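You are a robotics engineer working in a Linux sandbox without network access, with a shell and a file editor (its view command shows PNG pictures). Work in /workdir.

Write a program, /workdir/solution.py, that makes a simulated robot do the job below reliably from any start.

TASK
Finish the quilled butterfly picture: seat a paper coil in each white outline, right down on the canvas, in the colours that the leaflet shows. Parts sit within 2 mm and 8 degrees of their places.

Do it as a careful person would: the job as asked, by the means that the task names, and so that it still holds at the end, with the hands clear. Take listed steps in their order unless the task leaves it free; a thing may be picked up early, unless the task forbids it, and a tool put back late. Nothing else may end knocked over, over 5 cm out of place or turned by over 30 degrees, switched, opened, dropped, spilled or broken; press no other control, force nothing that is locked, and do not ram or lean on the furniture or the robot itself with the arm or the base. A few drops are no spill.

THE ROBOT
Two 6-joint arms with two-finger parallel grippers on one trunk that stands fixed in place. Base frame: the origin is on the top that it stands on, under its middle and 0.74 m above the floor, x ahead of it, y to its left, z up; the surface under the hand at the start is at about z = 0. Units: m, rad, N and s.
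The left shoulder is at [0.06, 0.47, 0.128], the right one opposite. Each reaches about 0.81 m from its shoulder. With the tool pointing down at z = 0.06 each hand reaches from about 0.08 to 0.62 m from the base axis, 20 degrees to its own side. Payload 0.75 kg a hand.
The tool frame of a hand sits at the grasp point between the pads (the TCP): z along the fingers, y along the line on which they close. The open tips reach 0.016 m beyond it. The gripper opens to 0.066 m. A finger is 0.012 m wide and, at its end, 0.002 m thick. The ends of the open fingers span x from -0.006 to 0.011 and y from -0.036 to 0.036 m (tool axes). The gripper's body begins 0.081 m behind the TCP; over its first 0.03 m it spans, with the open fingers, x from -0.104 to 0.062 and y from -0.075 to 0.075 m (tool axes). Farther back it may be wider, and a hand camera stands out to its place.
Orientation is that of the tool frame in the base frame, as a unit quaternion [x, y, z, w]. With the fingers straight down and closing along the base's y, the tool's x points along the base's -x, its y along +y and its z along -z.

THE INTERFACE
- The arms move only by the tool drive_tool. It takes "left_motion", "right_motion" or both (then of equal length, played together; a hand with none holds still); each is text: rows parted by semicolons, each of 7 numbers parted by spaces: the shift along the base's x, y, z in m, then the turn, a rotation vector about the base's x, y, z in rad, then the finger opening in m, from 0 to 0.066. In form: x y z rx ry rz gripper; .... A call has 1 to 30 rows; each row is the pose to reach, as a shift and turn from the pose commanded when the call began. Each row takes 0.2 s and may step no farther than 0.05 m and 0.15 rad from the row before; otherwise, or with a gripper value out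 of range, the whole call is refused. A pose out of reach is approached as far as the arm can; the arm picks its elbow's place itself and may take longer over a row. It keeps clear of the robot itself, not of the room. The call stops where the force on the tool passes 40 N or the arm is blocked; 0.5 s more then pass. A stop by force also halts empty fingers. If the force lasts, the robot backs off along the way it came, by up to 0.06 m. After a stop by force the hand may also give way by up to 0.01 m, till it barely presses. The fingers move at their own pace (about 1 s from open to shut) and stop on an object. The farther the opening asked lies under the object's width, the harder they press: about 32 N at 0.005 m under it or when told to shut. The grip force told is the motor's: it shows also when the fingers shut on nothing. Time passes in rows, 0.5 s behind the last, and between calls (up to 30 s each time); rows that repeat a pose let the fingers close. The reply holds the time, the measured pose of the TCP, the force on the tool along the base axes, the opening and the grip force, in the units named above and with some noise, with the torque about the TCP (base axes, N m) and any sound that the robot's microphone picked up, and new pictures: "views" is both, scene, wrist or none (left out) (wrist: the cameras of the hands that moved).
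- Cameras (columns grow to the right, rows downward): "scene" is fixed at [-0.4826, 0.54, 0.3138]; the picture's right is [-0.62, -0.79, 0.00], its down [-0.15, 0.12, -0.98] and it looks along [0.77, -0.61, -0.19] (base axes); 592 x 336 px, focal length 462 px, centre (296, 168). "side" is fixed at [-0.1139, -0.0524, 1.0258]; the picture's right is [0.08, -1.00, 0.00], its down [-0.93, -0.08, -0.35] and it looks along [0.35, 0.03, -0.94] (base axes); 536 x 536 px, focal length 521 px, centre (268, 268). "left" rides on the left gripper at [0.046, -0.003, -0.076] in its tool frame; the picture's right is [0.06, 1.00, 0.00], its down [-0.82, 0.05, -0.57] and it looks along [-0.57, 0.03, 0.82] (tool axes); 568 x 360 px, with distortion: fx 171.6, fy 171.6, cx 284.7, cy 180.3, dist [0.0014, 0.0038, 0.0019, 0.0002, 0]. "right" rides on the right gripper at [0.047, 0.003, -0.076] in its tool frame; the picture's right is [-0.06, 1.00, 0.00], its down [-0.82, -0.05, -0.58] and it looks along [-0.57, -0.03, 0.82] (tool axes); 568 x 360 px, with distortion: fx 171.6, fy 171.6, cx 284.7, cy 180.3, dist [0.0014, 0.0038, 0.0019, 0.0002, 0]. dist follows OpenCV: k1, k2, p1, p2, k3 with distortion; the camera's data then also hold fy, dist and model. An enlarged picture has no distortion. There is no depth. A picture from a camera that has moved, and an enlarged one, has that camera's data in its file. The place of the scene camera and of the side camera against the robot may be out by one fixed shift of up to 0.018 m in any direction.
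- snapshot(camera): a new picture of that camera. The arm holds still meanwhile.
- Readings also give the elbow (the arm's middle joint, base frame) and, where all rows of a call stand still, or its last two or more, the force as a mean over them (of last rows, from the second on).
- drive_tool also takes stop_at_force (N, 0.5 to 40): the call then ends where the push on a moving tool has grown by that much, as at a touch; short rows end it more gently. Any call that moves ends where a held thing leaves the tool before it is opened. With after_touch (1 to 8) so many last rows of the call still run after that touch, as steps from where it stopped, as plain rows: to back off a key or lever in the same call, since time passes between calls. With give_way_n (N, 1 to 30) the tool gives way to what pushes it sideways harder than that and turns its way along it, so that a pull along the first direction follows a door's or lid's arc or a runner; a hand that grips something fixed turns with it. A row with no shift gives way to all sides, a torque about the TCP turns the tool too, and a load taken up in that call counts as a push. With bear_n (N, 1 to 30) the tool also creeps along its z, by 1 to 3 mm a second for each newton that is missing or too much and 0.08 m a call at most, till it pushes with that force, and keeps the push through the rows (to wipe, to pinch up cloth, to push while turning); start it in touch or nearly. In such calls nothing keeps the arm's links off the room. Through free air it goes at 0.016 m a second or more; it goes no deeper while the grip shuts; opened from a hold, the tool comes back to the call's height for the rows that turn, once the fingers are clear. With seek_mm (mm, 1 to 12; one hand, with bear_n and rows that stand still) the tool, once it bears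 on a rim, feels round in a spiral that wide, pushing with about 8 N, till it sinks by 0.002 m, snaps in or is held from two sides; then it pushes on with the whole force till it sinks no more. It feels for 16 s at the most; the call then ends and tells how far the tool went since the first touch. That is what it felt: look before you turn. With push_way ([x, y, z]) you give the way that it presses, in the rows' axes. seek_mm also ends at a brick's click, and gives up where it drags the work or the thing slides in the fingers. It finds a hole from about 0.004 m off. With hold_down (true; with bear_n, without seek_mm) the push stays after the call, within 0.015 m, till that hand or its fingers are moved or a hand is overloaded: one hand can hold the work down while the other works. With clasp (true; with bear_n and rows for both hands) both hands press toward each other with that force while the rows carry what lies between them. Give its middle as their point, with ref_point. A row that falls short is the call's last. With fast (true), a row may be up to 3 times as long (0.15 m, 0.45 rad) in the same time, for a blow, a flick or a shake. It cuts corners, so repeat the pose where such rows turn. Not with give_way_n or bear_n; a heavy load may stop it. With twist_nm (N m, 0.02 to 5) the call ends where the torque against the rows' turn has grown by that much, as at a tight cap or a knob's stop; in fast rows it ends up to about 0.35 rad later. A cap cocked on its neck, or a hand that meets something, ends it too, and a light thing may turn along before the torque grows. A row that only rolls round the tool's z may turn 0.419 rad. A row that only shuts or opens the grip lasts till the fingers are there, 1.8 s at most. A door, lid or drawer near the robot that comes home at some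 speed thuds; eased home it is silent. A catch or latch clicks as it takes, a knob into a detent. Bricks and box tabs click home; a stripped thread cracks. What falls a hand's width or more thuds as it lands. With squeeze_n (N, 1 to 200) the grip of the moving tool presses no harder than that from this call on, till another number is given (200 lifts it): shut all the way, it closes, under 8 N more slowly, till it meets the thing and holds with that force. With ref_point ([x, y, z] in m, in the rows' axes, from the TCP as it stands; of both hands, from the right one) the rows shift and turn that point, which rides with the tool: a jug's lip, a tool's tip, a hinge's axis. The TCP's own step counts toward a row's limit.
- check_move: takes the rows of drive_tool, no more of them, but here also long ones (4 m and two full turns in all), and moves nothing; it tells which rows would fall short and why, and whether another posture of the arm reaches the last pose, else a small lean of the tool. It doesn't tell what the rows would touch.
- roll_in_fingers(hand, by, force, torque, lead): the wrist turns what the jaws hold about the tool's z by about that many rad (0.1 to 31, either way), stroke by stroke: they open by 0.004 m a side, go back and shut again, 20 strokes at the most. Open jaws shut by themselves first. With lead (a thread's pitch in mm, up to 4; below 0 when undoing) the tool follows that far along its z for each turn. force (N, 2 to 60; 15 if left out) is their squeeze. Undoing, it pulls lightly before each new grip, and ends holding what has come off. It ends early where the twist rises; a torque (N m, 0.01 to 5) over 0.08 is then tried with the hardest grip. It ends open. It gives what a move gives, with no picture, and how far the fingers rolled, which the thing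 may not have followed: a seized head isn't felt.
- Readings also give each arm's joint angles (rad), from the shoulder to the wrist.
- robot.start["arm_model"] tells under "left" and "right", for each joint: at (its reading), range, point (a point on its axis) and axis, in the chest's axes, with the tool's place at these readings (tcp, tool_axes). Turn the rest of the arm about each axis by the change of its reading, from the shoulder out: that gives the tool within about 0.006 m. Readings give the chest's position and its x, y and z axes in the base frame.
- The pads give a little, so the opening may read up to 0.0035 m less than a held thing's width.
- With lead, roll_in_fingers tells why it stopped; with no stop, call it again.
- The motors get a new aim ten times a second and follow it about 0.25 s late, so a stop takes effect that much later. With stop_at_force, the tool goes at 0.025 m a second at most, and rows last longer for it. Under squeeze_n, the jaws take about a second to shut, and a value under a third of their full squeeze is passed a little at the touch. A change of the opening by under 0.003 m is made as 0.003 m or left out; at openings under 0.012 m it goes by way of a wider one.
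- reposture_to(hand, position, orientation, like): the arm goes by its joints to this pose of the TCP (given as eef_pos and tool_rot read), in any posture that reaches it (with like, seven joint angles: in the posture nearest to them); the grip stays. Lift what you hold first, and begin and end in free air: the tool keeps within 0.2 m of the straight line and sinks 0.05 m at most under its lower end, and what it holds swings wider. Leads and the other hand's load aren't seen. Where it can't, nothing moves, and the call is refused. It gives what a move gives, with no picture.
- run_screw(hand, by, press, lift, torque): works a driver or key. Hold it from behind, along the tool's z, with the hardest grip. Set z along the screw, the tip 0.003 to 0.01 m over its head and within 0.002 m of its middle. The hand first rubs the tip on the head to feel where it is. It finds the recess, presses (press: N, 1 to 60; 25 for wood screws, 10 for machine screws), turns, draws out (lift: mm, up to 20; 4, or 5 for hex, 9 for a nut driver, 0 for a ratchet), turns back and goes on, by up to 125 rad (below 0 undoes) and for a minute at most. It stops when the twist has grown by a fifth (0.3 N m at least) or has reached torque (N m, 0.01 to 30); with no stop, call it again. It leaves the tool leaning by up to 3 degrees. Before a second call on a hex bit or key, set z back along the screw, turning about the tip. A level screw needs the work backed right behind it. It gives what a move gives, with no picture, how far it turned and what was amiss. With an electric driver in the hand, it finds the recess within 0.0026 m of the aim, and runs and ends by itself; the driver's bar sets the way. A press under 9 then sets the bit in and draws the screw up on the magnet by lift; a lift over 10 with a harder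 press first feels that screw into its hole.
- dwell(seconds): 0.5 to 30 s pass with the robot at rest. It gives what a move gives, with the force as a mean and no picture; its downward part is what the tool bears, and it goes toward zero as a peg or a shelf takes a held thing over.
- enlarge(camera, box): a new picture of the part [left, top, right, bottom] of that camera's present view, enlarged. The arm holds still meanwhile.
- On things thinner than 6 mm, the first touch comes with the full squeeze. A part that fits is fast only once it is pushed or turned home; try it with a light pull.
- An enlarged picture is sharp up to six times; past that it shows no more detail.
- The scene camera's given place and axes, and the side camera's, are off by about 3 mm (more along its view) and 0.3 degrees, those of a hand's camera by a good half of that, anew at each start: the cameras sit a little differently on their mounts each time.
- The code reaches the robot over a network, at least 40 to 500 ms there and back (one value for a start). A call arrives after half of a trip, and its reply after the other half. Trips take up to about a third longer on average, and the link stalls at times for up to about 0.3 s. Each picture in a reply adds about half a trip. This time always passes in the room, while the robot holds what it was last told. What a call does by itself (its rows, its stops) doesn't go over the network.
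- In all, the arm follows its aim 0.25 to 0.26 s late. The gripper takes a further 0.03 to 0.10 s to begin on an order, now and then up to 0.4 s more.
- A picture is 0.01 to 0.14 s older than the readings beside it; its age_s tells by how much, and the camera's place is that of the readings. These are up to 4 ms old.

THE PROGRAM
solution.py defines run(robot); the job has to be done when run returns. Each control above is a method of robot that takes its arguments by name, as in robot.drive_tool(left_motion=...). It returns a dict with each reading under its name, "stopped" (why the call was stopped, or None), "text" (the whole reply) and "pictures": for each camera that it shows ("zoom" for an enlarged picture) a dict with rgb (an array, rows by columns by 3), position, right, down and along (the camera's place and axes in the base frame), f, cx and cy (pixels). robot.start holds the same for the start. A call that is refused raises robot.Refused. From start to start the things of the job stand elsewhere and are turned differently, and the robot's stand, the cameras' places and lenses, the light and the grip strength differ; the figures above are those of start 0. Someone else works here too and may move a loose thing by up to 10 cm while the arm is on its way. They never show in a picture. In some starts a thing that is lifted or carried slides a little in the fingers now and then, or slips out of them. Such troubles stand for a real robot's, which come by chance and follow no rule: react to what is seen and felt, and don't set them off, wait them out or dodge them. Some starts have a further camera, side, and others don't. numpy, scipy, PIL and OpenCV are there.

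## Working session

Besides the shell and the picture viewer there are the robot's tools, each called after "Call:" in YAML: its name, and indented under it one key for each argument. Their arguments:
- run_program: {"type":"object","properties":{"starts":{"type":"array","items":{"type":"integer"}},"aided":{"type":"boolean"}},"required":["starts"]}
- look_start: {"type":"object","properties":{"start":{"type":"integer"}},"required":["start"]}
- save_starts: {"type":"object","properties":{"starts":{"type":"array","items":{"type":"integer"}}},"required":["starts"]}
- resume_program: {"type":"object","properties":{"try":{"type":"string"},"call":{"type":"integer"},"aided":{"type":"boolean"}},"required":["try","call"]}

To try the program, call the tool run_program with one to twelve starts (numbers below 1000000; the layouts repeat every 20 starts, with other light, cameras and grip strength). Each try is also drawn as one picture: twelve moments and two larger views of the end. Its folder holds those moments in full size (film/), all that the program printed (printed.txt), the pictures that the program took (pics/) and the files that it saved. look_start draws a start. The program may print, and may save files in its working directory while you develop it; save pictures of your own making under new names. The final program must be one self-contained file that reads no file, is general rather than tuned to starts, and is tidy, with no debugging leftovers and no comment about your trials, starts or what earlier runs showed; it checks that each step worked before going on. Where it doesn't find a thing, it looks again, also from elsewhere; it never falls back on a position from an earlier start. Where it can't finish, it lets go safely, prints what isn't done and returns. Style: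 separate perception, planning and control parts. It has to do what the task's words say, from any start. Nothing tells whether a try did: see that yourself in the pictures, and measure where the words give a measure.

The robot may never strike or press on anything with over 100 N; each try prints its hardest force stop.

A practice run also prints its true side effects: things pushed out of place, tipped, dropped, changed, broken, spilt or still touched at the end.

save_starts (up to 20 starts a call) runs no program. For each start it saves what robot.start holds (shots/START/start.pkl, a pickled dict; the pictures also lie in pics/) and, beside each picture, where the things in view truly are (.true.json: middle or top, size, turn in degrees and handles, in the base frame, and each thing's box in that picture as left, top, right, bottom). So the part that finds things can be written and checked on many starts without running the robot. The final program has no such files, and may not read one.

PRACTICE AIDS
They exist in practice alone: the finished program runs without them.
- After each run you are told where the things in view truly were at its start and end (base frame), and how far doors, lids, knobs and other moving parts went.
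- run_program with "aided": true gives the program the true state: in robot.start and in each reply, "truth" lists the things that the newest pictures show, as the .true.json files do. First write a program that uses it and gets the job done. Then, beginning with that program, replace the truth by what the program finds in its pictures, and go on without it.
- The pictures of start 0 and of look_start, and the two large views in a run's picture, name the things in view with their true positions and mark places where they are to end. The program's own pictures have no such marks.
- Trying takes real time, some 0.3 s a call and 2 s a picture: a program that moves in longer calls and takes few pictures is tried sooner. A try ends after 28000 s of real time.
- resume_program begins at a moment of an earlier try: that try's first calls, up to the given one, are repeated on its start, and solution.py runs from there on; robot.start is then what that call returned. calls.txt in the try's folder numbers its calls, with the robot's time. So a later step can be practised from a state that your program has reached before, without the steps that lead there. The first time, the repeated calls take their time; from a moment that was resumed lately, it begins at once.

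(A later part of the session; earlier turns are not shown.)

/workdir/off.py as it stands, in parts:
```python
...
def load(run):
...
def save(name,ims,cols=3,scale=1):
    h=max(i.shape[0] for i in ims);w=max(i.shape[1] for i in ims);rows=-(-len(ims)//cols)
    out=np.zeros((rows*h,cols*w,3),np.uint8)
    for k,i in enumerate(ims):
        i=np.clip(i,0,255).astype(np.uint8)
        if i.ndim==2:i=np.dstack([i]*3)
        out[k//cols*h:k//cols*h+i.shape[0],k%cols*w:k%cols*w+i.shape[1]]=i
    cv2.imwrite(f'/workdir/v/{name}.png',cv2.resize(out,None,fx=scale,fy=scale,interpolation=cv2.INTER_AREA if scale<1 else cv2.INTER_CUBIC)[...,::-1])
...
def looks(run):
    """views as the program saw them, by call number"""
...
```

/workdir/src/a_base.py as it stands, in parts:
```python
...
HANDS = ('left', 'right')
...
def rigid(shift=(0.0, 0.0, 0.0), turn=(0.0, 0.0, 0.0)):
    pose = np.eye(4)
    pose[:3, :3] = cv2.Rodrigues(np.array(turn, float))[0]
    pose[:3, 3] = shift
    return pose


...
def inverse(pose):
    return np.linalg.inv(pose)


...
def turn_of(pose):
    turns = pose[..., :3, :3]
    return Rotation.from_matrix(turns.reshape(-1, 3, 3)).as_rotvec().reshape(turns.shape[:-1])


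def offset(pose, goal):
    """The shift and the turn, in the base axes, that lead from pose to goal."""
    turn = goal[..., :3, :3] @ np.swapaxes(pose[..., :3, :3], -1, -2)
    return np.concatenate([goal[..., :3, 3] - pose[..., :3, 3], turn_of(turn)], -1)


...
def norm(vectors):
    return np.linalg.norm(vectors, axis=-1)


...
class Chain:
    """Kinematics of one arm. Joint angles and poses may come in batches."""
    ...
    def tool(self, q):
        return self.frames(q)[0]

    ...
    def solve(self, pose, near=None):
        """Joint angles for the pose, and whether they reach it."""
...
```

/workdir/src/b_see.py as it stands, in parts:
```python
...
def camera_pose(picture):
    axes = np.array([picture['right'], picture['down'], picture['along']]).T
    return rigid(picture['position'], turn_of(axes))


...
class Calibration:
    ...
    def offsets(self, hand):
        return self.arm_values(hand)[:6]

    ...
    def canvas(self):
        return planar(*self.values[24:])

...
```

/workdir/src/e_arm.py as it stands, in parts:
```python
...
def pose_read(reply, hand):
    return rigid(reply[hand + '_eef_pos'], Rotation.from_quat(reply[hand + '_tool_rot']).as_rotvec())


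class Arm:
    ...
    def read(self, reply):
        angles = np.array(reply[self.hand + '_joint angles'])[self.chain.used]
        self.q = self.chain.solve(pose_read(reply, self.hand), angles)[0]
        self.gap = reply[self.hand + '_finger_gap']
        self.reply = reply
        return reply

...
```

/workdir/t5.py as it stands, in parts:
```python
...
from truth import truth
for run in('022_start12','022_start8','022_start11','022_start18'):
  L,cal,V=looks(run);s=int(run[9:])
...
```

```bash
cd /workdir && cat > /tmp/d1.py <<'E'
exec(open('/workdir/off.py').read())
for run in ('023_start8',):
    L=pickle.load(open(f'/workdir/runs/{run}/log.pkl','rb'));st=L[0]['r']
    mount={h:inverse(pose_read(st,h))@camera_pose(st['pictures'][h]) for h in HANDS}
    last=st;n=0
    for e in L[1:]:
        if 'kw' not in e: continue
        n+=1
        if e['tag']=='enlarge':
            h=e['kw']['camera'];p=e['r']['pictures']['zoom']
            T=pose_read(last,h);M=inverse(T)@camera_pose(p)
            print(n,h,offset(mount[h],M)*U,last[h+'_finger_gap'],[k for k in e['r'] if k!='pictures'] if n<5 else '', np.array(last[h+'_joint angles']))
        else: last=e['r']
    print({k:v for k,v in p.items() if k!='rgb'})
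E
python3 /tmp/d1.py
```

```text
4 left [-0.373 -0.892 -0.438 -0.101 -0.015  0.073] 0.0659 ['stopped', 'text', '1.67 times; it has an f, cx and cy of its own'] [ 1.267  0.503  0.     0.663 -0.133  1.895  0.956]
6 left [-1.565  0.324 -0.934 -0.08  -0.13  -0.112] 0.0659  [ 0.995  0.222  0.     0.785 -0.353  1.47   0.384]
8 left [-0.423 -0.342  0.035 -0.038  0.094  0.043] 0.0659  [ 1.229  0.635  0.     0.632 -0.229  1.658  0.661]
10 left [-0.797 -0.137  0.709  0.034  0.025  0.074] 0.0659  [ 1.15   0.67   0.     0.874 -0.148  1.33   0.351]
12 left [-1.43   0.166  0.116  0.009  0.027  0.165] 0.0659  [ 1.04   0.801  0.     0.738  0.171  1.401 -0.833]
14 left [-0.8   -0.45  -0.13  -0.074  0.113 -0.067] 0.0659  [ 1.068  0.548  0.     1.232  0.087  0.942 -0.328]
16 left [-0.668 -0.422  0.131 -0.226  0.094 -0.061] 0.0659  [ 1.25   0.691  0.     0.977 -0.426  1.25   1.038]
18 left [-0.154  0.201  0.007 -0.094  0.049 -0.048] 0.0659  [1.005 0.827 0.    0.731 0.094 1.524 2.018]
20 left [ 0.025  0.462 -0.054 -0.098  0.069  0.054] 0.0659  [ 0.534  0.26   0.     1.183 -0.04   1.71   0.501]
22 left [ 0.962  0.26   0.268 -0.09   0.05  -0.03 ] 0.0659  [ 0.749 -0.126  0.     1.676 -0.037  1.606  0.717]
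24 left [ 0.952  0.086  0.094  0.035 -0.031 -0.016] 0.0659  [ 1.171 -0.403  0.     1.943 -0.037  1.618  1.141]
26 left [ 0.167 -0.729  0.237 -0.089  0.171 -0.023] 0.0659  [ 1.278 -0.255  0.     1.883  0.243  1.611  1.241]
29 right [-0.049  1.362 -0.467  0.067  0.07   0.002] 0.0659  [0.913 0.368 0.    1.016 0.002 1.758 0.915]
31 right [ 0.854  1.575  0.593 -0.004  0.089 -0.056] 0.0659  [ 0.944  0.435  0.     1.257 -0.017  1.422  0.194]
33 right [-0.72   3.464 -0.523  0.084  0.072 -0.174] 0.0659  [ 1.012  0.436  0.     1.374 -0.014  1.318 -1.047]
35 right [ 0.583  2.325 -1.329  0.06  -0.145  0.269] 0.0659  [ 0.848  0.115  0.     1.897  0.283  0.726 -0.613]
37 right [ 0.514  0.784 -0.924  0.056  0.056  0.084] 0.0659  [ 1.117  0.152  0.     1.833 -0.436  0.86   1.108]
39 right [-1.42  -0.006 -0.343 -0.024  0.214  0.117] 0.0659  [ 0.887  0.363  0.     1.511 -0.012  1.236  1.696]
41 right [-0.304 -0.591 -1.118 -0.038  0.091 -0.14 ] 0.0659  [ 0.543  0.262  0.     1.196 -0.009  1.658  0.565]
43 right [ 0.298  0.389 -0.22  -0.018  0.098  0.022] 0.0659  [ 0.759 -0.127  0.     1.684 -0.01   1.557  0.785]
45 right [ 0.674  0.396 -0.323  0.024  0.067 -0.039] 0.0659  [ 1.164 -0.391  0.     1.923 -0.005  1.583  1.19 ]
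47 right [ 0.051  0.805  0.223  0.056  0.145 -0.065] 0.0659  [ 1.286 -0.251  0.     1.874  0.272  1.58   1.309]
50 left [-0.454 -0.846  0.374 -0.106 -0.035 -0.079] 0.035  [ 0.915  0.414  0.     1.559 -0.168  1.093  0.937]
54 left [-0.235 -0.197 -0.278 -0.042 -0.008 -0.011] 0.0203  [ 0.915  0.471  0.     1.621 -0.183  0.977  0.963]
57 left [-0.68  -0.77   0.042  0.062 -0.069 -0.022] 0.0203  [ 1.073  0.817  0.     0.833 -0.086  1.36   0.267]
59 left [-0.453 -0.5    0.656 -0.093  0.18   0.052] 0.0203  [ 1.077  0.829  0.     0.86  -0.089  1.325  0.272]
63 left [-0.373 -0.229 -0.015 -0.049 -0.022  0.091] 0.0203  [ 1.073  0.86   0.     0.857 -0.084  1.299  0.269]
66 left [-0.535  0.017  0.052 -0.003 -0.014  0.031] 0.0203  [ 1.075  0.86   0.     0.787 -0.086  1.389  0.26 ]
68 left [-0.468 -0.502  0.141 -0.043 -0.036 -0.035] 0.0203  [ 1.073  0.86   0.     0.806 -0.094  1.353  0.257]
72 left [-0.74  -0.276  0.003 -0.101  0.06  -0.05 ] 0.0203  [ 1.087  0.852  0.     0.862 -0.106  1.265  0.258]
75 left [-0.631 -0.249 -0.103 -0.013  0.037 -0.099] 0.0203  [ 1.087  0.853  0.     0.822 -0.106  1.344  0.269]
77 left [-0.318 -0.072  0.112 -0.027 -0.025 -0.044] 0.0203  [ 1.075  0.838  0.     0.85  -0.103  1.323  0.267]
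81 left [-0.584 -0.49  -0.009 -0.027 -0.035  0.013] 0.0203  [ 1.087  0.775  0.     1.026 -0.122  1.141  0.304]
84 left [-0.567 -0.263 -0.194 -0.02   0.035 -0.094] 0.0203  [ 1.1    0.777  0.     0.993 -0.105  1.208  0.297]
86 left [-0.635 -0.177 -0.168 -0.08  -0.014 -0.002] 0.0203  [ 1.084  0.829  0.     0.864 -0.106  1.319  0.279]
90 left [-0.858 -0.307 -0.129 -0.036 -0.008 -0.1  ] 0.0203  [ 1.082  0.85   0.     0.867 -0.108  1.293  0.278]
93 left [-0.37  -0.251 -0.801 -0.066  0.053  0.034] 0.0302  [ 1.084  0.836  0.     0.766 -0.106  1.41   0.271]
97 right [-2.685  2.371  0.323  0.057 -0.046  0.168] 0.039  [-0.155 -0.065  0.     2.227  0.002  0.939  2.314]
101 right [-2.439  2.137 -0.272  0.005  0.094 -0.068] 0.0241  [-0.161  0.021  0.     2.297 -0.014  0.796  2.354]
106 right [-0.841  2.907 -0.511  0.023  0.003 -0.195] 0.0241  [ 0.902  0.562  0.     1.274 -0.016  1.283 -1.175]
108 right [-0.449  2.913 -0.175 -0.017  0.1   -0.013] 0.0241  [ 0.911  0.579  0.     1.297 -0.021  1.237 -1.166]
112 right [-0.276  3.35  -0.409 -0.015  0.055 -0.01 ] 0.0241  [ 0.901  0.572  0.     1.372 -0.005  1.143 -1.19 ]
115 right [-0.114  3.051 -0.198 -0.02   0.024  0.04 ] 0.0241  [ 0.901  0.562  0.     1.318 -0.003  1.234 -1.19 ]
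117 right [-0.54   2.924  0.266  0.133  0.194 -0.05 ] 0.0241  [ 0.927  0.564  0.     1.328 -0.044  1.215 -1.14 ]
121 right [-0.371  3.075 -0.564 -0.029  0.076  0.002] 0.0241  [ 0.929  0.572  0.     1.375 -0.072  1.138 -1.107]
124 right [-0.543  3.12  -0.431  0.064  0.054  0.034] 0.0241  [ 0.929  0.564  0.     1.323 -0.072  1.23  -1.11 ]
126 right [-0.209  3.13  -0.254 -0.041  0.053  0.012] 0.0241  [ 0.929  0.562  0.     1.34  -0.056  1.203 -1.131]
130 right [-0.334  3.246 -0.253  0.012  0.048 -0.012] 0.0243  [ 0.927  0.572  0.     1.361 -0.061  1.166 -1.126]
133 right [-0.529  2.882 -0.558 -0.065  0.066  0.019] 0.0342  [ 0.927  0.532  0.     1.299 -0.058  1.267 -1.133]
135 right [ 0.207  3.586 -0.418 -0.03   0.061  0.152] 0.0342  [ 0.426  0.133  0.     1.977 -0.012  1.005 -1.557]
139 right [ 0.039  2.876 -0.143  0.029 -0.01  -0.07 ] 0.0196  [ 0.415  0.206  0.     2.033 -0.005  0.878 -1.529]
142 right [ 0.455  1.659 -0.42   0.089  0.08   0.038] 0.0196  [ 0.817  0.45   0.     1.463 -0.016  1.201  0.188]
144 right [0.502 1.163 0.163 0.013 0.111 0.066] 0.0196  [ 0.822  0.459  0.     1.504 -0.016  1.145  0.195]
148 right [ 0.668  1.064 -0.576 -0.002  0.054 -0.057] 0.0196  [ 0.845  0.475  0.     1.52  -0.009  1.105  0.225]
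151 right [ 0.353  1.165  0.092 -0.009  0.047  0.046] 0.0196  [ 0.845  0.475  0.     1.475 -0.005  1.19   0.222]
153 right [ 0.62   1.125  0.221  0.022  0.013 -0.185] 0.0196  [ 0.817  0.459  0.     1.517 -0.005  1.129  0.175]
157 right [ 0.34   1.107 -0.241  0.027  0.048 -0.083] 0.0196  [0.806 0.487 0.    1.518 0.007 1.094 0.166]
160 right [ 0.663  1.073 -0.241 -0.033 -0.    -0.063] 0.0196  [0.805 0.466 0.    1.477 0.007 1.178 0.166]
162 right [ 0.707  1.21   0.118  0.043 -0.035 -0.028] 0.0196  [0.805 0.463 0.    1.515 0.014 1.119 0.15 ]
166 right [ 0.56   0.84  -0.265 -0.031  0.006 -0.022] 0.0196  [0.805 0.466 0.    1.546 0.012 1.061 0.159]
169 right [ 0.543  1.051 -0.766 -0.067  0.04   0.021] 0.0287  [0.805 0.419 0.    1.482 0.01  1.171 0.159]
172 right [-2.057  2.39  -0.19  -0.092  0.027 -0.143] 0.0336  [ 0.576  0.604  0.     1.225 -0.009  1.279 -2.616]
178 right [-2.476  2.762 -0.372  0.023  0.142 -0.068] 0.0196  [ 0.572  0.649  0.     1.279 -0.016  1.161 -2.567]
181 right [-0.367  3.543 -0.064 -0.089 -0.097  0.061] 0.0196  [ 1.042  0.258  0.     1.758 -0.045  1.112 -1.096]
183 right [-0.453  3.435  0.045 -0.037  0.054  0.017] 0.0196  [ 1.044  0.271  0.     1.792 -0.051  1.059 -1.091]
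187 right [-0.425  3.339  0.144 -0.019  0.043  0.033] 0.0196  [ 1.025  0.309  0.     1.81  -0.037  0.997 -1.114]
190 right [-0.451  3.073 -0.146  0.002  0.047  0.029] 0.0196  [ 1.028  0.281  0.     1.766 -0.037  1.098 -1.115]
192 right [-0.209  3.436 -0.495  0.14   0.097  0.015] 0.0196  [ 1.059  0.255  0.     1.826 -0.051  1.051 -1.072]
196 right [-0.3    3.405 -0.031  0.046 -0.051  0.02 ] 0.0196  [ 1.049  0.248  0.     1.89  -0.065  0.976 -1.063]
199 right [-0.55   2.907 -0.118 -0.003  0.051 -0.   ] 0.0196  [ 1.054  0.22   0.     1.859 -0.056  1.08  -1.068]
201 right [-0.958  3.188 -0.259  0.112  0.027  0.047] 0.0196  [ 1.065  0.236  0.     1.854 -0.052  1.037 -1.061]
205 right [-0.526  3.061 -0.132 -0.002  0.094 -0.002] 0.0196  [ 1.075  0.251  0.     1.888 -0.052  0.979 -1.049]
208 right [-0.397  2.965 -0.039 -0.071  0.111 -0.025] 0.0287  [ 1.075  0.19   0.     1.834 -0.052  1.093 -1.051]
{'position': array([ 0.272, -0.173,  0.157]), 'right': array([-0.867, -0.496, -0.045]), 'down': array([-0.435,  0.711,  0.553]), 'along': array([-0.242,  0.499, -0.832]), 'f': 561.7, 'cx': 376.1, 'cy': 332.2, 'age_s': 0.029}
```

```bash
cd /workdir && cat > /tmp/d2.py <<'E'
exec(open('/workdir/off.py').read())
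for run in ('023_start8','023_start11','022_start18','022_start12'):
    L=pickle.load(open(f'/workdir/runs/{run}/log.pkl','rb'));st=L[0]['r']
    D={h:[(pose_read(st,h),camera_pose(st['pictures'][h]),0)] for h in HANDS};last=st;n=0
    for e in L[1:]:
        if 'kw' not in e: continue
        n+=1
        if e['tag']=='enlarge':
            h=e['kw']['camera'];D[h].append((pose_read(last,h),camera_pose(e['r']['pictures']['zoom']),n))
        else: last=e['r']
    for h in HANDS:
        T,C,N=map(np.array,zip(*D[h]));M0=inverse(T[0])@C[0]
        def res(x):
            P=T@rigid(x[:3],x[3:6])@M0
            P=P.copy();P[:,:3,:3]=rigid(turn=x[9:12])[:3,:3]@P[:,:3,:3];P[:,:3,3]+=x[6:9]
            return np.r_[(offset(P,C)*[1e3,1e3,1e3,300,300,300]).ravel(),x*20]
        r=least_squares(res,np.zeros(12));R=r.fun[:-12].reshape(-1,6)/[1,1,1,.3,.3,.3]
        M=rigid(r.x[:3],r.x[3:6])@M0
        print(run,h,len(T),'mount',M[:3,3]*1e3,np.degrees(turn_of(M)),'base',r.x[6:]*U,'rms mm,mrad',R.std(0),'start',R[0])
        if run=='023_start8' and h=='right': print(np.c_[N,R][8:30])
print(repr(C[-1]), e)
E
python3 /tmp/d2.py | cut -c1-260 | head -50
```

```text
023_start8 left 28 mount [ 46.573  -2.774 -75.683] [-28.126 -26.447  83.656] base [-0.532 -0.33   1.289 -0.005  0.028  0.032] rms mm,mrad [0.302 0.335 0.348 1.192 0.869 1.195] start [ 0.098  0.113 -0.003 -1.012 -0.534 -0.121]
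023_start8 right 47 mount [ 46.469   2.72  -76.144] [-26.868 -28.527  90.162] base [-1.027 -1.269 -0.54   0.012  0.007 -0.022] rms mm,mrad [0.212 0.313 0.299 1.023 1.022 1.491] start [ 0.039 -0.361 -0.158  0.014 -1.131 -0.095]
[[ 43.     -0.274   0.074  -0.005   0.375   0.579  -0.466]
 [ 45.     -0.656   0.093   0.093  -0.4     0.039   0.586]
 [ 47.     -0.252   0.497  -0.087  -0.708   1.413   1.242]
 [ 97.      0.2    -0.378  -0.525  -0.597   1.762  -3.059]
 [101.      0.171  -0.012   0.092   0.039  -0.696   1.101]
 [106.     -0.017   0.522   0.299   0.628   0.173   3.321]
 [108.      0.185   0.178  -0.041  -1.104  -0.014   0.094]
 [112.     -0.103  -0.189   0.13   -0.396   0.352   0.081]
 [115.      0.236  -0.186  -0.021   0.04    0.691  -0.784]
 [117.      0.162   0.255  -0.495  -1.279  -3.102   0.697]
 [121.      0.057   0.045   0.295  -0.8     0.383  -0.179]
 [124.     -0.062   0.17    0.198   0.343  -0.884  -0.649]
 [126.      0.119  -0.139   0.019  -0.552   0.737  -0.341]
 [130.     -0.043  -0.083  -0.     -0.044  -0.025   0.116]
 [133.      0.161   0.264   0.315  -0.938   1.001  -0.478]
 [135.     -0.273  -0.614   0.199  -0.467   0.549  -2.754]
 [139.      0.251  -0.137  -0.061   0.981   0.044   1.15 ]
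 [142.     -0.144   0.45    0.199  -1.471  -0.582  -0.813]
 [144.      0.134   0.031  -0.391  -0.708   0.649  -1.258]
 [148.      0.018  -0.145   0.329   0.021  -0.031   0.895]
 [151.      0.214   0.113  -0.27    0.215  -0.059  -0.912]
 [153.      0.073  -0.069  -0.459   0.059  -0.904   3.118]]
023_start11 left 40 mount [ 46.472  -2.667 -75.835] [-28.104 -26.44   83.653] base [-0.201  0.345  0.834  0.034 -0.055 -0.059] rms mm,mrad [0.241 0.299 0.251 1.215 0.89  1.209] start [ 0.317 -0.121  0.272  0.991  0.371 -0.401]
023_start11 right 37 mount [ 46.501   2.782 -76.046] [-26.88  -28.508  90.169] base [-0.893  0.913 -0.346  0.026 -0.06  -0.121] rms mm,mrad [0.258 0.265 0.255 1.004 1.068 1.338] start [ 0.191 -0.164  0.262 -0.926 -0.474  0.037]
022_start18 left 15 mount [ 46.786  -2.844 -76.145] [-28.089 -26.444  83.639] base [-0.047  0.513  1.056  0.002 -0.049 -0.015] rms mm,mrad [0.368 0.527 0.614 1.07  1.795 1.579] start [ 0.223  0.342  0.052 -0.008  0.695 -0.302]
022_start18 right 13 mount [ 46.638   2.756 -75.552] [-26.855 -28.598  90.131] base [-1.316  1.292  0.033  0.052 -0.022 -0.057] rms mm,mrad [0.274 0.339 0.284 1.362 1.253 1.673] start [0.355 0.035 0.183 0.058 0.442 0.203]
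022_start12 left 8 mount [ 46.28   -1.032 -77.446] [-28.173 -26.825  83.705] base [-0.559 -1.295 -0.242  0.046  0.38   0.144] rms mm,mrad [0.191 0.332 0.373 1.1   1.248 0.903] start [ 0.074  0.193  0.028  0.566  0.491 -0.584]
022_start12 right 7 mount [ 46.698   2.475 -75.736] [-27.119 -28.614  90.143] base [-1.359  1.599  0.163 -0.184  0.234 -0.151] rms mm,mrad [0.162 0.271 0.305 0.933 0.734 1.429] start [-0.044 -0.193 -0.135  0.244  0.186  0.558]
array([[-0.674,  0.181,  0.716,  0.24 ],
       [ 0.737,  0.113,  0.666, -0.196],
       [ 0.04 ,  0.977, -0.209,  0.485],
       [ 0.   ,  0.   ,  0.   ,  1.   ]]) {'tag': 'look', 'h': 'right', 'point': array([0.54 , 0.102, 0.12 ]), 'width': 0.9, 'values': array([ 0.   ,  0.004,  0.002, -0.037, -0.004, -0.002,  0.   , -0.   ,  0.   , -0.   , -0.   ,  0.   , -0.   ,  0.   , -0.   
        0.286,  0.02 , -1.562,  0.   ]), 'gains': {'left': array([0.921, 1.018, 1.061]), 'right': array([1., 1., 1.])}, 'q': array([ 1.012, -0.075,  1.015, -0.154,  1.468,  0.181]), 'gap': 0.066}
```

```bash
cd /workdir && cat > /tmp/d3.py <<'E'
exec(open('/workdir/off.py').read())
L,cal,V=looks('023_start8')
save('a',[V[n].rgb for n in (90,93,130,133,166,169,183,205,208)],3,0.9)
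E
python3 /tmp/d3.py
```

```text
(no output)
```

View /workdir/v/a.png

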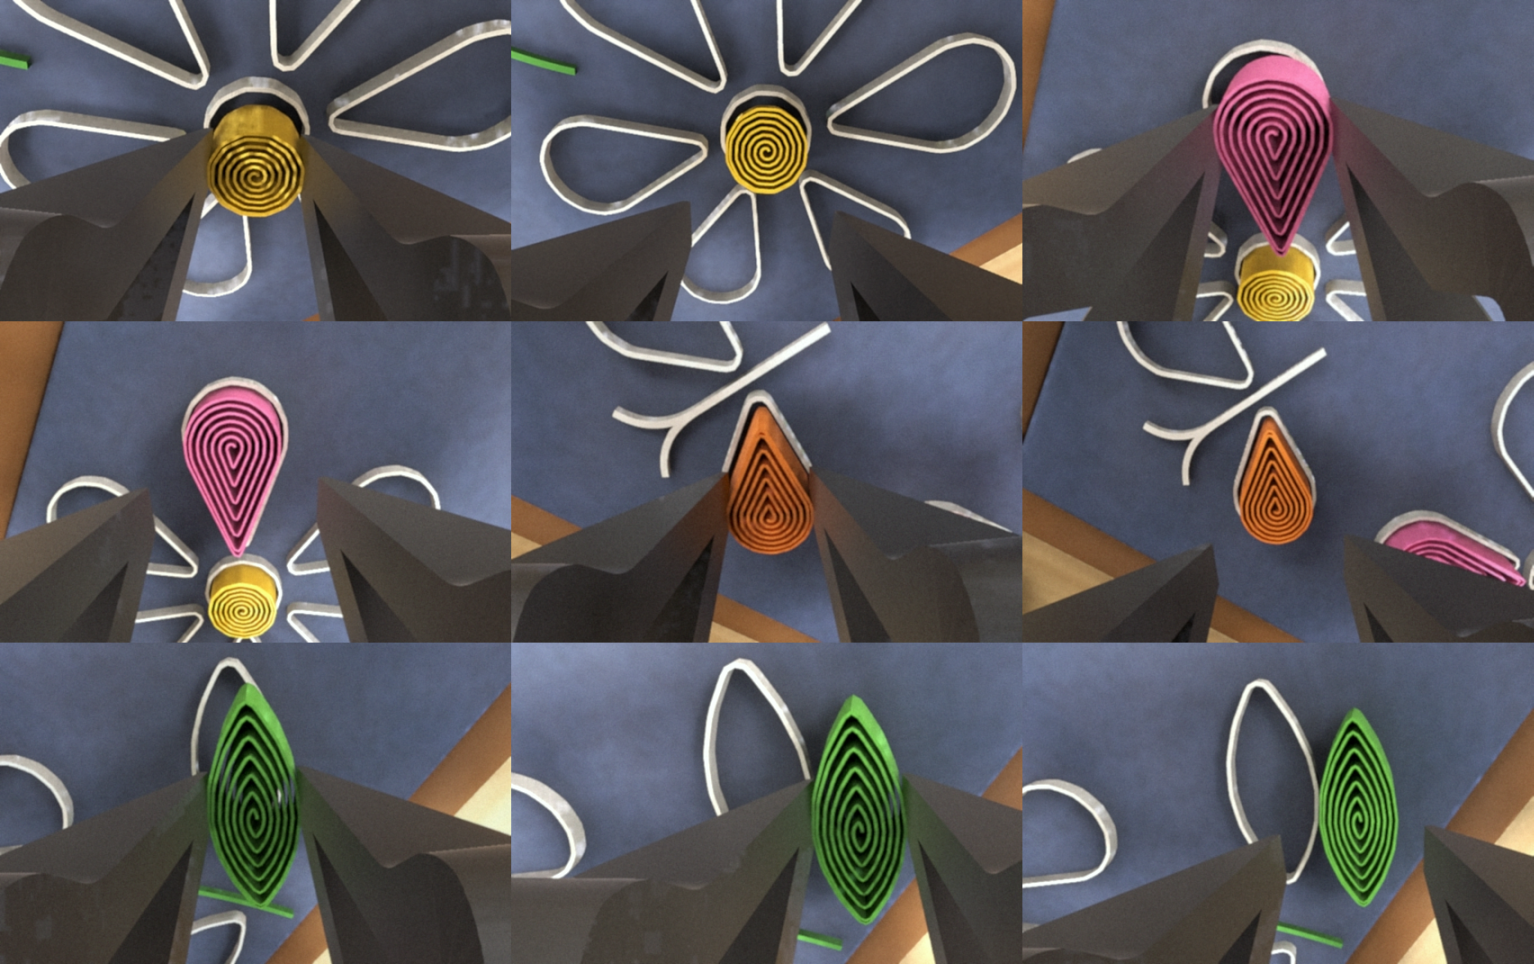

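```bash
cd /workdir && cat > /tmp/d4.py <<'E'
exec(open('/workdir/off.py').read())
import glob
# sequences with no commanded motion: compare successive readings and successive picture places
for run in ('019_start3','019_start19','018_start3','023_start11'):
    L=pickle.load(open(f'/workdir/runs/{run}/log.pkl','rb'));st=L[0]['r']
    ch={h:Chain(st,h) for h in HANDS}
    last=st;lp={};n=0;RR=[];PP=[];FK={h:[] for h in HANDS};prev=None
    for e in L[1:]:
        if 'kw' not in e: continue
        n+=1
        if e['tag']=='enlarge':
            h=e['kw']['camera'];C=camera_pose(e['r']['pictures']['zoom'])
            if prev=='enlarge': PP.append(offset(lp[h],C)*1e3)
            lp[h]=C
        else:
            for h in HANDS:
                d=offset(pose_read(last,h),pose_read(e['r'],h))*1e3
                if e['tag']=='drive_tool' and h+'_motion' not in e['kw'] and norm(d[:3])<3: RR.append(d)
                FK[h].append(offset(ch[h].tool(np.array(e['r'][h+'_joint angles'])[ch[h].used]),pose_read(e['r'],h))*1e3)
            last=e['r']
        prev=e['tag']
    print(run,'idle arm reading diffs',np.std(RR,0),'\n  pic-pic',len(PP),np.array(PP)[:8],'\n  FK',[(np.mean(FK[h],0),np.std(FK[h],0)) for h in HANDS])
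    print(np.array(RR)[10:18])
E
python3 /tmp/d4.py
```

```text
019_start3 idle arm reading diffs [0.05  0.042 0.044 0.251 0.356 0.002] 
  pic-pic 0 [] 
  FK [(array([-0.04 ,  0.107, -0.042,  0.024, -0.293,  0.035]), array([0.35 , 0.281, 0.351, 1.193, 0.981, 1.126])), (array([-0.139, -0.102, -0.091, -0.511, -0.068,  0.401]), array([0.189, 0.12 , 0.178, 0.78 , 0.973, 0.591]))]
[[ 0.     0.     0.     2.     0.002 -0.014]
 [ 0.     0.     0.1    0.     0.     0.   ]
 [ 0.    -0.1    0.     0.     0.     0.   ]
 [ 0.     0.     0.     0.     0.     0.   ]
 [-0.1    0.     0.1    0.     0.     0.   ]
 [ 0.     0.     0.     0.002 -2.     0.008]
 [ 0.     0.     0.1    0.     0.     0.   ]
 [ 0.     0.     0.     0.     0.     0.   ]]
019_start19 idle arm reading diffs [0.032 0.03  0.042 0.207 0.386 0.001] 
  pic-pic 0 [] 
  FK [(array([ 0.113,  0.155,  0.115,  0.04 ,  0.029, -0.001]), array([0.348, 0.254, 0.359, 1.191, 0.961, 1.167])), (array([ 0.211,  0.025,  0.275,  0.186,  0.313, -1.244]), array([0.088, 0.077, 0.133, 0.67 , 0.824, 0.158]))]
[[-0.1    0.     0.     0.     0.     0.   ]
 [ 0.     0.     0.     0.     0.     0.   ]
 [ 0.    -0.1    0.1    0.     0.     0.   ]
 [ 0.     0.     0.     0.     0.     0.   ]
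 [-0.1    0.     0.1    0.002 -2.     0.006]
 [ 0.     0.     0.     0.     0.     0.   ]
 [ 0.     0.     0.     0.     0.     0.   ]
 [ 0.     0.     0.1    2.     0.002 -0.012]]
018_start3 idle arm reading diffs [0.025 0.042 0.042 0.191 0.303 0.192] 
  pic-pic 0 [] 
  FK [(array([-0.027,  0.052,  0.006, -0.125, -0.292,  0.425]), array([0.284, 0.25 , 0.286, 0.985, 1.04 , 1.153])), (array([ 0.072,  0.122, -0.21 , -0.824, -0.307, -0.088]), array([0.156, 0.198, 0.161, 1.101, 0.77 , 0.805]))]
[[-0.1    0.     0.     0.     0.     0.   ]
 [ 0.     0.     0.     0.     0.     0.   ]
 [ 0.     0.     0.     0.     0.     0.   ]
 [ 0.    -0.1    0.     0.     0.     0.   ]
 [ 0.     0.     0.     0.     0.     0.   ]
 [ 0.     0.     0.     1.986 -2.008 -2.006]
 [ 0.     0.     0.     0.     0.     0.   ]
 [ 0.     0.     0.     0.     0.     0.   ]]
023_start11 idle arm reading diffs [0.161 0.198 0.129 0.588 0.77  0.591] 
  pic-pic 0 [] 
  FK [(array([ 0.065,  0.067,  0.032, -0.235, -0.311,  0.459]), array([0.265, 0.254, 0.284, 1.184, 1.018, 1.153])), (array([ 0.001,  0.106, -0.145, -0.074, -0.106,  0.398]), array([0.228, 0.213, 0.279, 1.222, 1.055, 0.922]))]
[[ 0.     0.     0.     0.     0.     0.   ]
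 [ 0.    -0.1    0.1    0.     0.     0.   ]
 [ 0.     0.     0.1   -0.004 -2.     0.006]
 [-0.2    1.5   -0.2    2.064 -1.928  2.002]
 [-0.2    0.2   -0.1    0.     0.     0.   ]
 [ 0.     0.5    0.     0.     0.     0.   ]
 [-0.1    0.1    0.     0.034 -1.998  0.036]
 [ 0.     0.2    0.1    0.     0.     0.   ]]
```

```bash
cd /workdir && cat > /tmp/d5.py <<'E'
exec(open('/workdir/off.py').read())
for run in ('023_start8','023_start11'):
    L=pickle.load(open(f'/workdir/runs/{run}/log.pkl','rb'));st=L[0]['r']
    ch={h:Chain(st,h) for h in HANDS}
    fk=lambda r,h: ch[h].tool(np.array(r[h+'_joint angles'])[ch[h].used])
    for name,src in (('pose',pose_read),('fk',fk)):
      D={h:[(src(st,h),camera_pose(st['pictures'][h]),0)] for h in HANDS};last=st;n=0
      for e in L[1:]:
        if 'kw' not in e: continue
        n+=1
        if e['tag']=='enlarge':
            h=e['kw']['camera'];D[h].append((src(last,h),camera_pose(e['r']['pictures']['zoom']),n))
        else: last=e['r']
      for h in HANDS:
        T,C,N=map(np.array,zip(*D[h]));M0=inverse(T[0])@C[0]
        def res(x):
            P=T@rigid(x[:3],x[3:6])@M0
            P=P.copy();P[:,:3,3]+=x[6:9]
            return np.r_[(offset(P,C)*[1e3,1e3,1e3,300,300,300]).ravel(),x*20]
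        r=least_squares(res,np.zeros(9));R=r.fun[:-9].reshape(-1,6)/[1,1,1,.3,.3,.3]
        print(run,name,h,'base',r.x[6:]*1e3,'rms mm,mrad',R.std(0),'median',np.median(abs(R),0))
np.set_printoptions(precision=7);print(D['left'][3][1]);print(st['pictures']['left']['position'],st['pictures']['left']['right'])
E
python3 /tmp/d5.py
```

```text
023_start8 pose left base [-0.532 -0.33   1.289] rms mm,mrad [0.302 0.335 0.348 1.185 0.885 1.208] median [0.14  0.214 0.138 0.827 0.581 0.863]
023_start8 pose right base [-1.027 -1.269 -0.54 ] rms mm,mrad [0.212 0.313 0.299 1.012 1.03  1.497] median [0.148 0.169 0.18  0.466 0.612 0.779]
023_start8 fk left base [-0.555 -0.454  1.532] rms mm,mrad [0.402 0.398 0.522 1.291 1.012 1.457] median [0.243 0.243 0.352 0.806 0.772 0.805]
023_start8 fk right base [-0.986 -1.507  0.032] rms mm,mrad [0.298 0.392 0.365 1.089 0.935 1.477] median [0.152 0.254 0.253 0.792 0.421 0.733]
023_start11 pose left base [-0.201  0.345  0.834] rms mm,mrad [0.241 0.299 0.251 1.285 0.988 1.203] median [0.126 0.212 0.127 1.057 0.765 0.879]
023_start11 pose right base [-0.893  0.913 -0.346] rms mm,mrad [0.258 0.265 0.255 1.117 1.062 1.346] median [0.159 0.164 0.164 0.841 0.966 1.093]
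023_start11 fk left base [-0.019  0.531  0.812] rms mm,mrad [0.281 0.292 0.317 1.308 0.956 1.46 ] median [0.15  0.165 0.178 0.814 0.562 0.779]
023_start11 fk right base [-0.851  1.024 -1.034] rms mm,mrad [0.331 0.214 0.435 1.277 0.855 1.44 ] median [0.205 0.161 0.311 0.926 0.949 0.795]
[[-0.0435908  0.8303958  0.5554661  0.1508   ]
 [ 0.9990337  0.0331118  0.0288996 -0.008    ]
 [ 0.0056056  0.5561892 -0.8310368  0.3215   ]
 [ 0.         0.         0.         1.       ]]
[0.2736 0.1505 0.3609] [-0.058   0.9983  0.0084]
```

```bash
cd /workdir && cat > /tmp/d6.py <<'E'
exec(open('/workdir/off.py').read())
for run in ('023_start8','023_start11'):
    L,cal,V=looks(run);st=L[0]['r'];n=0;last=st;rows=[]
    for e in L[1:]:
        if 'kw' in e:
            n+=1
            if e['tag']!='enlarge': last=e['r']
        if e['tag']=='canvas' and e['pose'] is not None:
            v=V[n];h=v.hand;ch=cal.chains[h]
            cam=inverse(e['pose'])@v.camera   # camera in the canvas frame, as seen
            tool=cal.canvas@cam@inverse(cal.mount(h))
            qs=ch.solve(tool,v.q)[0]-cal.offsets(h)
            qr=ch.solve(pose_read(last,h),v.q)[0]
            rows.append((n,h,(tool[:3,3]-v.tool[:3,3])*1e3,(tool[:3,3]-ch.tool(qr+cal.offsets(h))[:3,3])*1e3,np.array(last[h+'_force']),v.q*1e3%1.534,qr*1e3%1.534))
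    for r in rows[:32]: print(r[0],r[1],'pic',r[2].round(2),'read',r[3].round(2),'F',r[4],r[5][:3].round(1),r[6][:3].round(1))
E
python3 /tmp/d6.py
```

```text
57 left pic [ 0.35  0.41 -0.22] read [ 0.26 -0.72 -0.12] F [-6.3 13.3 -2. ] [1.3 0.4 1.4] [0.5 1.4 0.8]
59 left pic [ 0.03  0.06 -0.16] read [-0.04 -0.44 -0.95] F [ 1.8 -1.9  3.6] [0.3 0.  0.9] [1.  1.4 1.1]
63 left pic [-0.49  0.78 -0.18] read [-0.4   0.32 -0.11] F [  5.  -10.    6.2] [0.6 0.2 0.9] [0.  1.1 0.6]
68 left pic [ 0.06  0.6  -0.13] read [ 0.11 -0.07 -0.19] F [  6.7 -12.4   2.3] [1.  0.7 0.4] [0.2 0.7 1.3]
72 left pic [ 0.44  0.13 -0.12] read [ 0.79 -0.43 -0.06] F [-2.1  5.1  8.7] [1.2 1.3 0.4] [0.8 1.  0.8]
77 left pic [ 0.75  0.32 -0.1 ] read [ 1.    0.06 -0.14] F [  7.8 -15.3   0.3] [0.  1.  0.2] [0.  1.  1.4]
81 left pic [ 0.56 -0.53  0.01] read [ 0.62 -1.3   0.16] F [1.  7.4 9.6] [1.1 0.7 0.3] [0.3 1.1 1. ]
86 left pic [ 0.3  -0.33 -0.32] read [ 0.65 -0.84 -0.05] F [-7.8 13.8 -1.1] [1.3 0.6 1.4] [1.  0.4 0.7]
90 left pic [ 0.1  -0.15 -0.22] read [ 0.52 -0.89  0.03] F [ 2.9 -2.7 11.4] [0.7 1.  0.2] [0.5 1.2 0. ]
93 left pic [ 0.73 -0.33 -0.19] read [ 0.67 -0.63  0.58] F [-0.1  2.3 -4.3] [0.1 0.2 1.5] [1.  0.5 0.2]
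106 right pic [ 1.07 -0.47  0.19] read [-2.01 -1.21  0.59] F [-7.3 -8.5 -1. ] [1.4 0.2 0.9] [0.5 0.6 1.3]
108 right pic [ 0.71 -0.68  0.41] read [-2.02 -1.84  0.4 ] F [1.3 1.  3.4] [0.7 0.8 1.4] [0.3 1.5 0.6]
117 right pic [1.09 0.62 0.44] read [-1.45 -0.49 -0.14] F [3.2 2.3 1.1] [1.5 0.2 0.9] [0.1 0.5 0.2]
121 right pic [1.05 0.67 0.08] read [-1.85 -0.56  0.32] F [ 0.5 -0.4  1.6] [1.2 0.6 0.8] [0.7 1.5 0.4]
126 right pic [1.16 0.66 0.13] read [-1.7  -0.74  0.15] F [4.1 5.6 1.4] [1.3 0.9 1.3] [1.2 0.6 1.2]
130 right pic [1.2  0.69 0.34] read [-1.78 -0.63  0.33] F [ 0.8  2.4 18.7] [1.  0.2 0.6] [0.5 0.3 1.1]
133 right pic [1.27 0.56 0.15] read [-1.55 -0.47  0.45] F [ 0.5  1.2 -4.5] [1.  0.5 0.5] [0.5 0.9 1.5]
142 right pic [ 1.25  0.4  -0.03] read [-0.07  1.27  0.31] F [-6.9 -7.2 -2.1] [0.8 1.2 1.5] [1.5 1.5 0.7]
144 right pic [1.08 0.47 0.13] read [-0.06  0.97 -0.15] F [0.7 1.  3. ] [0.8 0.6 1.1] [1.3 0.4 0.5]
148 right pic [-0.19 -0.63 -0.3 ] read [-1.45 -0.17  0.2 ] F [-7.7 -9.1 10. ] [0.3 0.1 0.4] [0.8 0.3 1. ]
162 right pic [ 0.61 -0.17 -0.03] read [-0.6   0.37 -0.13] F [ 7.4  8.1 -1.5] [0.4 1.2 1.3] [0.4 1.3 1.3]
169 right pic [-0.12 -0.84 -0.16] read [-1.29 -0.33  0.55] F [ 0.4  0.3 -4.9] [0.7 0.3 0.7] [0.1 0.7 0.1]
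181 right pic [-0.81 -1.65  0.58] read [-4.1  -3.22  0.58] F [ 5.3  7.5 -1.3] [0.3 0.8 0.8] [0.9 0.1 0.4]
208 right pic [-0.2  -0.04  0.9 ] read [-2.9 -1.5  0.7] F [ 0.3  1.5 -5.3] [0.2 1.  1.2] [1.3 1.  0.9]
57 left pic [ 0.48 -0.19  0.45] read [-0.    0.23  0.07] F [-4.   9.2 -1.1] [0.9 1.5 0.7] [0.2 0.3 0. ]
59 left pic [ 0.36 -0.09  0.47] read [-0.06  0.53  0.06] F [ 0.4 -1.   1.7] [1.3 0.2 1.2] [0.5 0.8 0. ]
63 left pic [ 1.4  -0.83  0.69] read [ 0.91 -0.27  0.52] F [-0.6  6.   6.8] [0.4 0.2 1.1] [1.3 0.4 1.5]
68 left pic [ 1.48 -0.62  0.53] read [0.89 0.02 0.48] F [-2.4  7.2 -0.1] [0.5 0.5 1.3] [0.9 0.4 0.1]
72 left pic [ 1.42 -0.75  0.58] read [ 0.89 -0.09  0.4 ] F [ 0.   6.8 10.7] [1.2 1.4 1. ] [0.3 1.3 0.7]
77 left pic [ 1.45 -0.58  0.39] read [ 0.93 -0.05  0.27] F [-0.4  0.4 -3.6] [0.2 1.3 1.2] [0.9 1.  1.5]
81 left pic [-0.26 -0.66  0.72] read [-0.77  0.23  0.61] F [ 2.9 -7.   5.4] [0.6 1.5 1.1] [1.  0.2 0.9]
86 left pic [-0.47 -0.85  0.5 ] read [-0.79  0.09  0.42] F [  2.9 -12.   -1. ] [0.2 0.9 0.9] [1.5 1.3 0.7]
90 left pic [-0.18  0.14  0.73] read [-0.58  0.63  0.59] F [-3.7 13.9  5.3] [1.4 0.8 0.1] [0.7 1.4 0.1]
93 left pic [-0.27  0.33  0.49] read [-1.1   1.05  0.57] F [ 1.3 -1.4 -4.6] [1.4 0.8 1. ] [0.4 0.1 0.2]
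102 left pic [-0.7   0.55  0.42] read [-1.26  0.61 -0.14] F [-2.7  8.5 -0.2] [0.7 0.7 0.2] [0.1 0.8 1.1]
104 left pic [-0.28  0.63  0.28] read [-0.94  0.86 -0.08] F [-0.6 -1.2  4.4] [0.2 0.9 0. ] [1.3 0.3 0.3]
108 left pic [ 1.26 -0.42  0.36] read [ 0.72 -0.02  0.3 ] F [ -0.8 -12.5   8.3] [1.2 0.  0.5] [1.1 0.2 0.5]
113 left pic [ 1.14 -0.32  0.35] read [ 0.54 -0.45  0.08] F [  2.6 -10.1  -1.9] [0.7 0.1 0.5] [1.3 0.  1. ]
117 left pic [ 1.22 -0.12  0.16] read [ 0.34  0.43 -0.9 ] F [-3.3  7.7  3.7] [0.2 0.3 0.9] [0.4 1.  1.4]
122 left pic [ 1.02 -0.11  0.38] read [0.36 0.21 0.26] F [ 2.2 -8.8 -1.5] [1.1 0.6 1. ] [1.1 0.4 1.5]
126 left pic [0.62 0.59 0.37] read [0.28 0.77 0.03] F [-0.5  0.8 13.9] [1.3 0.5 1.1] [0.4 0.1 0.4]
129 left pic [0.89 0.85 0.37] read [0.61 1.6  0.29] F [ 0.8 -0.8 -4.2] [0.7 0.9 0. ] [1.4 0.5 1.1]
146 right pic [1.65 0.98 0.38] read [ 0.29  2.83 -0.26] F [-3.6 -8.  -0.5] [0.9 0.7 0.5] [1.  0.  0.9]
148 right pic [1.75 0.87 0.37] read [-0.02  2.16  0.08] F [0.1 0.8 3.1] [0.  1.3 1.5] [0.1 1.5 0.9]
152 right pic [1.42 0.9  0.32] read [-0.16  1.92  0.07] F [1.5 3.5 5.7] [1.3 0.2 0.4] [1.5 0.3 0.9]
157 right pic [1.73 0.87 0.12] read [-0.33  2.11 -0.18] F [2.  3.9 2.1] [0.4 0.5 1.4] [1.5 0.7 1.5]
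161 right pic [0.12 0.96 0.52] read [-1.38  2.18  0.11] F [1.8 4.5 5.9] [0.9 0.4 0.9] [1.2 0.6 0.6]
166 right pic [0.4  0.84 0.58] read [-1.35  2.03  0.  ] F [1.4 2.  3.6] [1.3 1.2 1.4] [0.7 0.3 0.6]
170 right pic [0.71 0.75 0.27] read [-1.03  1.72 -0.14] F [2.2 0.6 9.6] [1.4 0.9 0.5] [1.3 1.4 1.3]
173 right pic [0.18 0.67 0.5 ] read [-1.44  1.64  0.37] F [ 1.  -1.5 -5.5] [0.2 0.9 0.3] [0.6 1.1 1. ]
```

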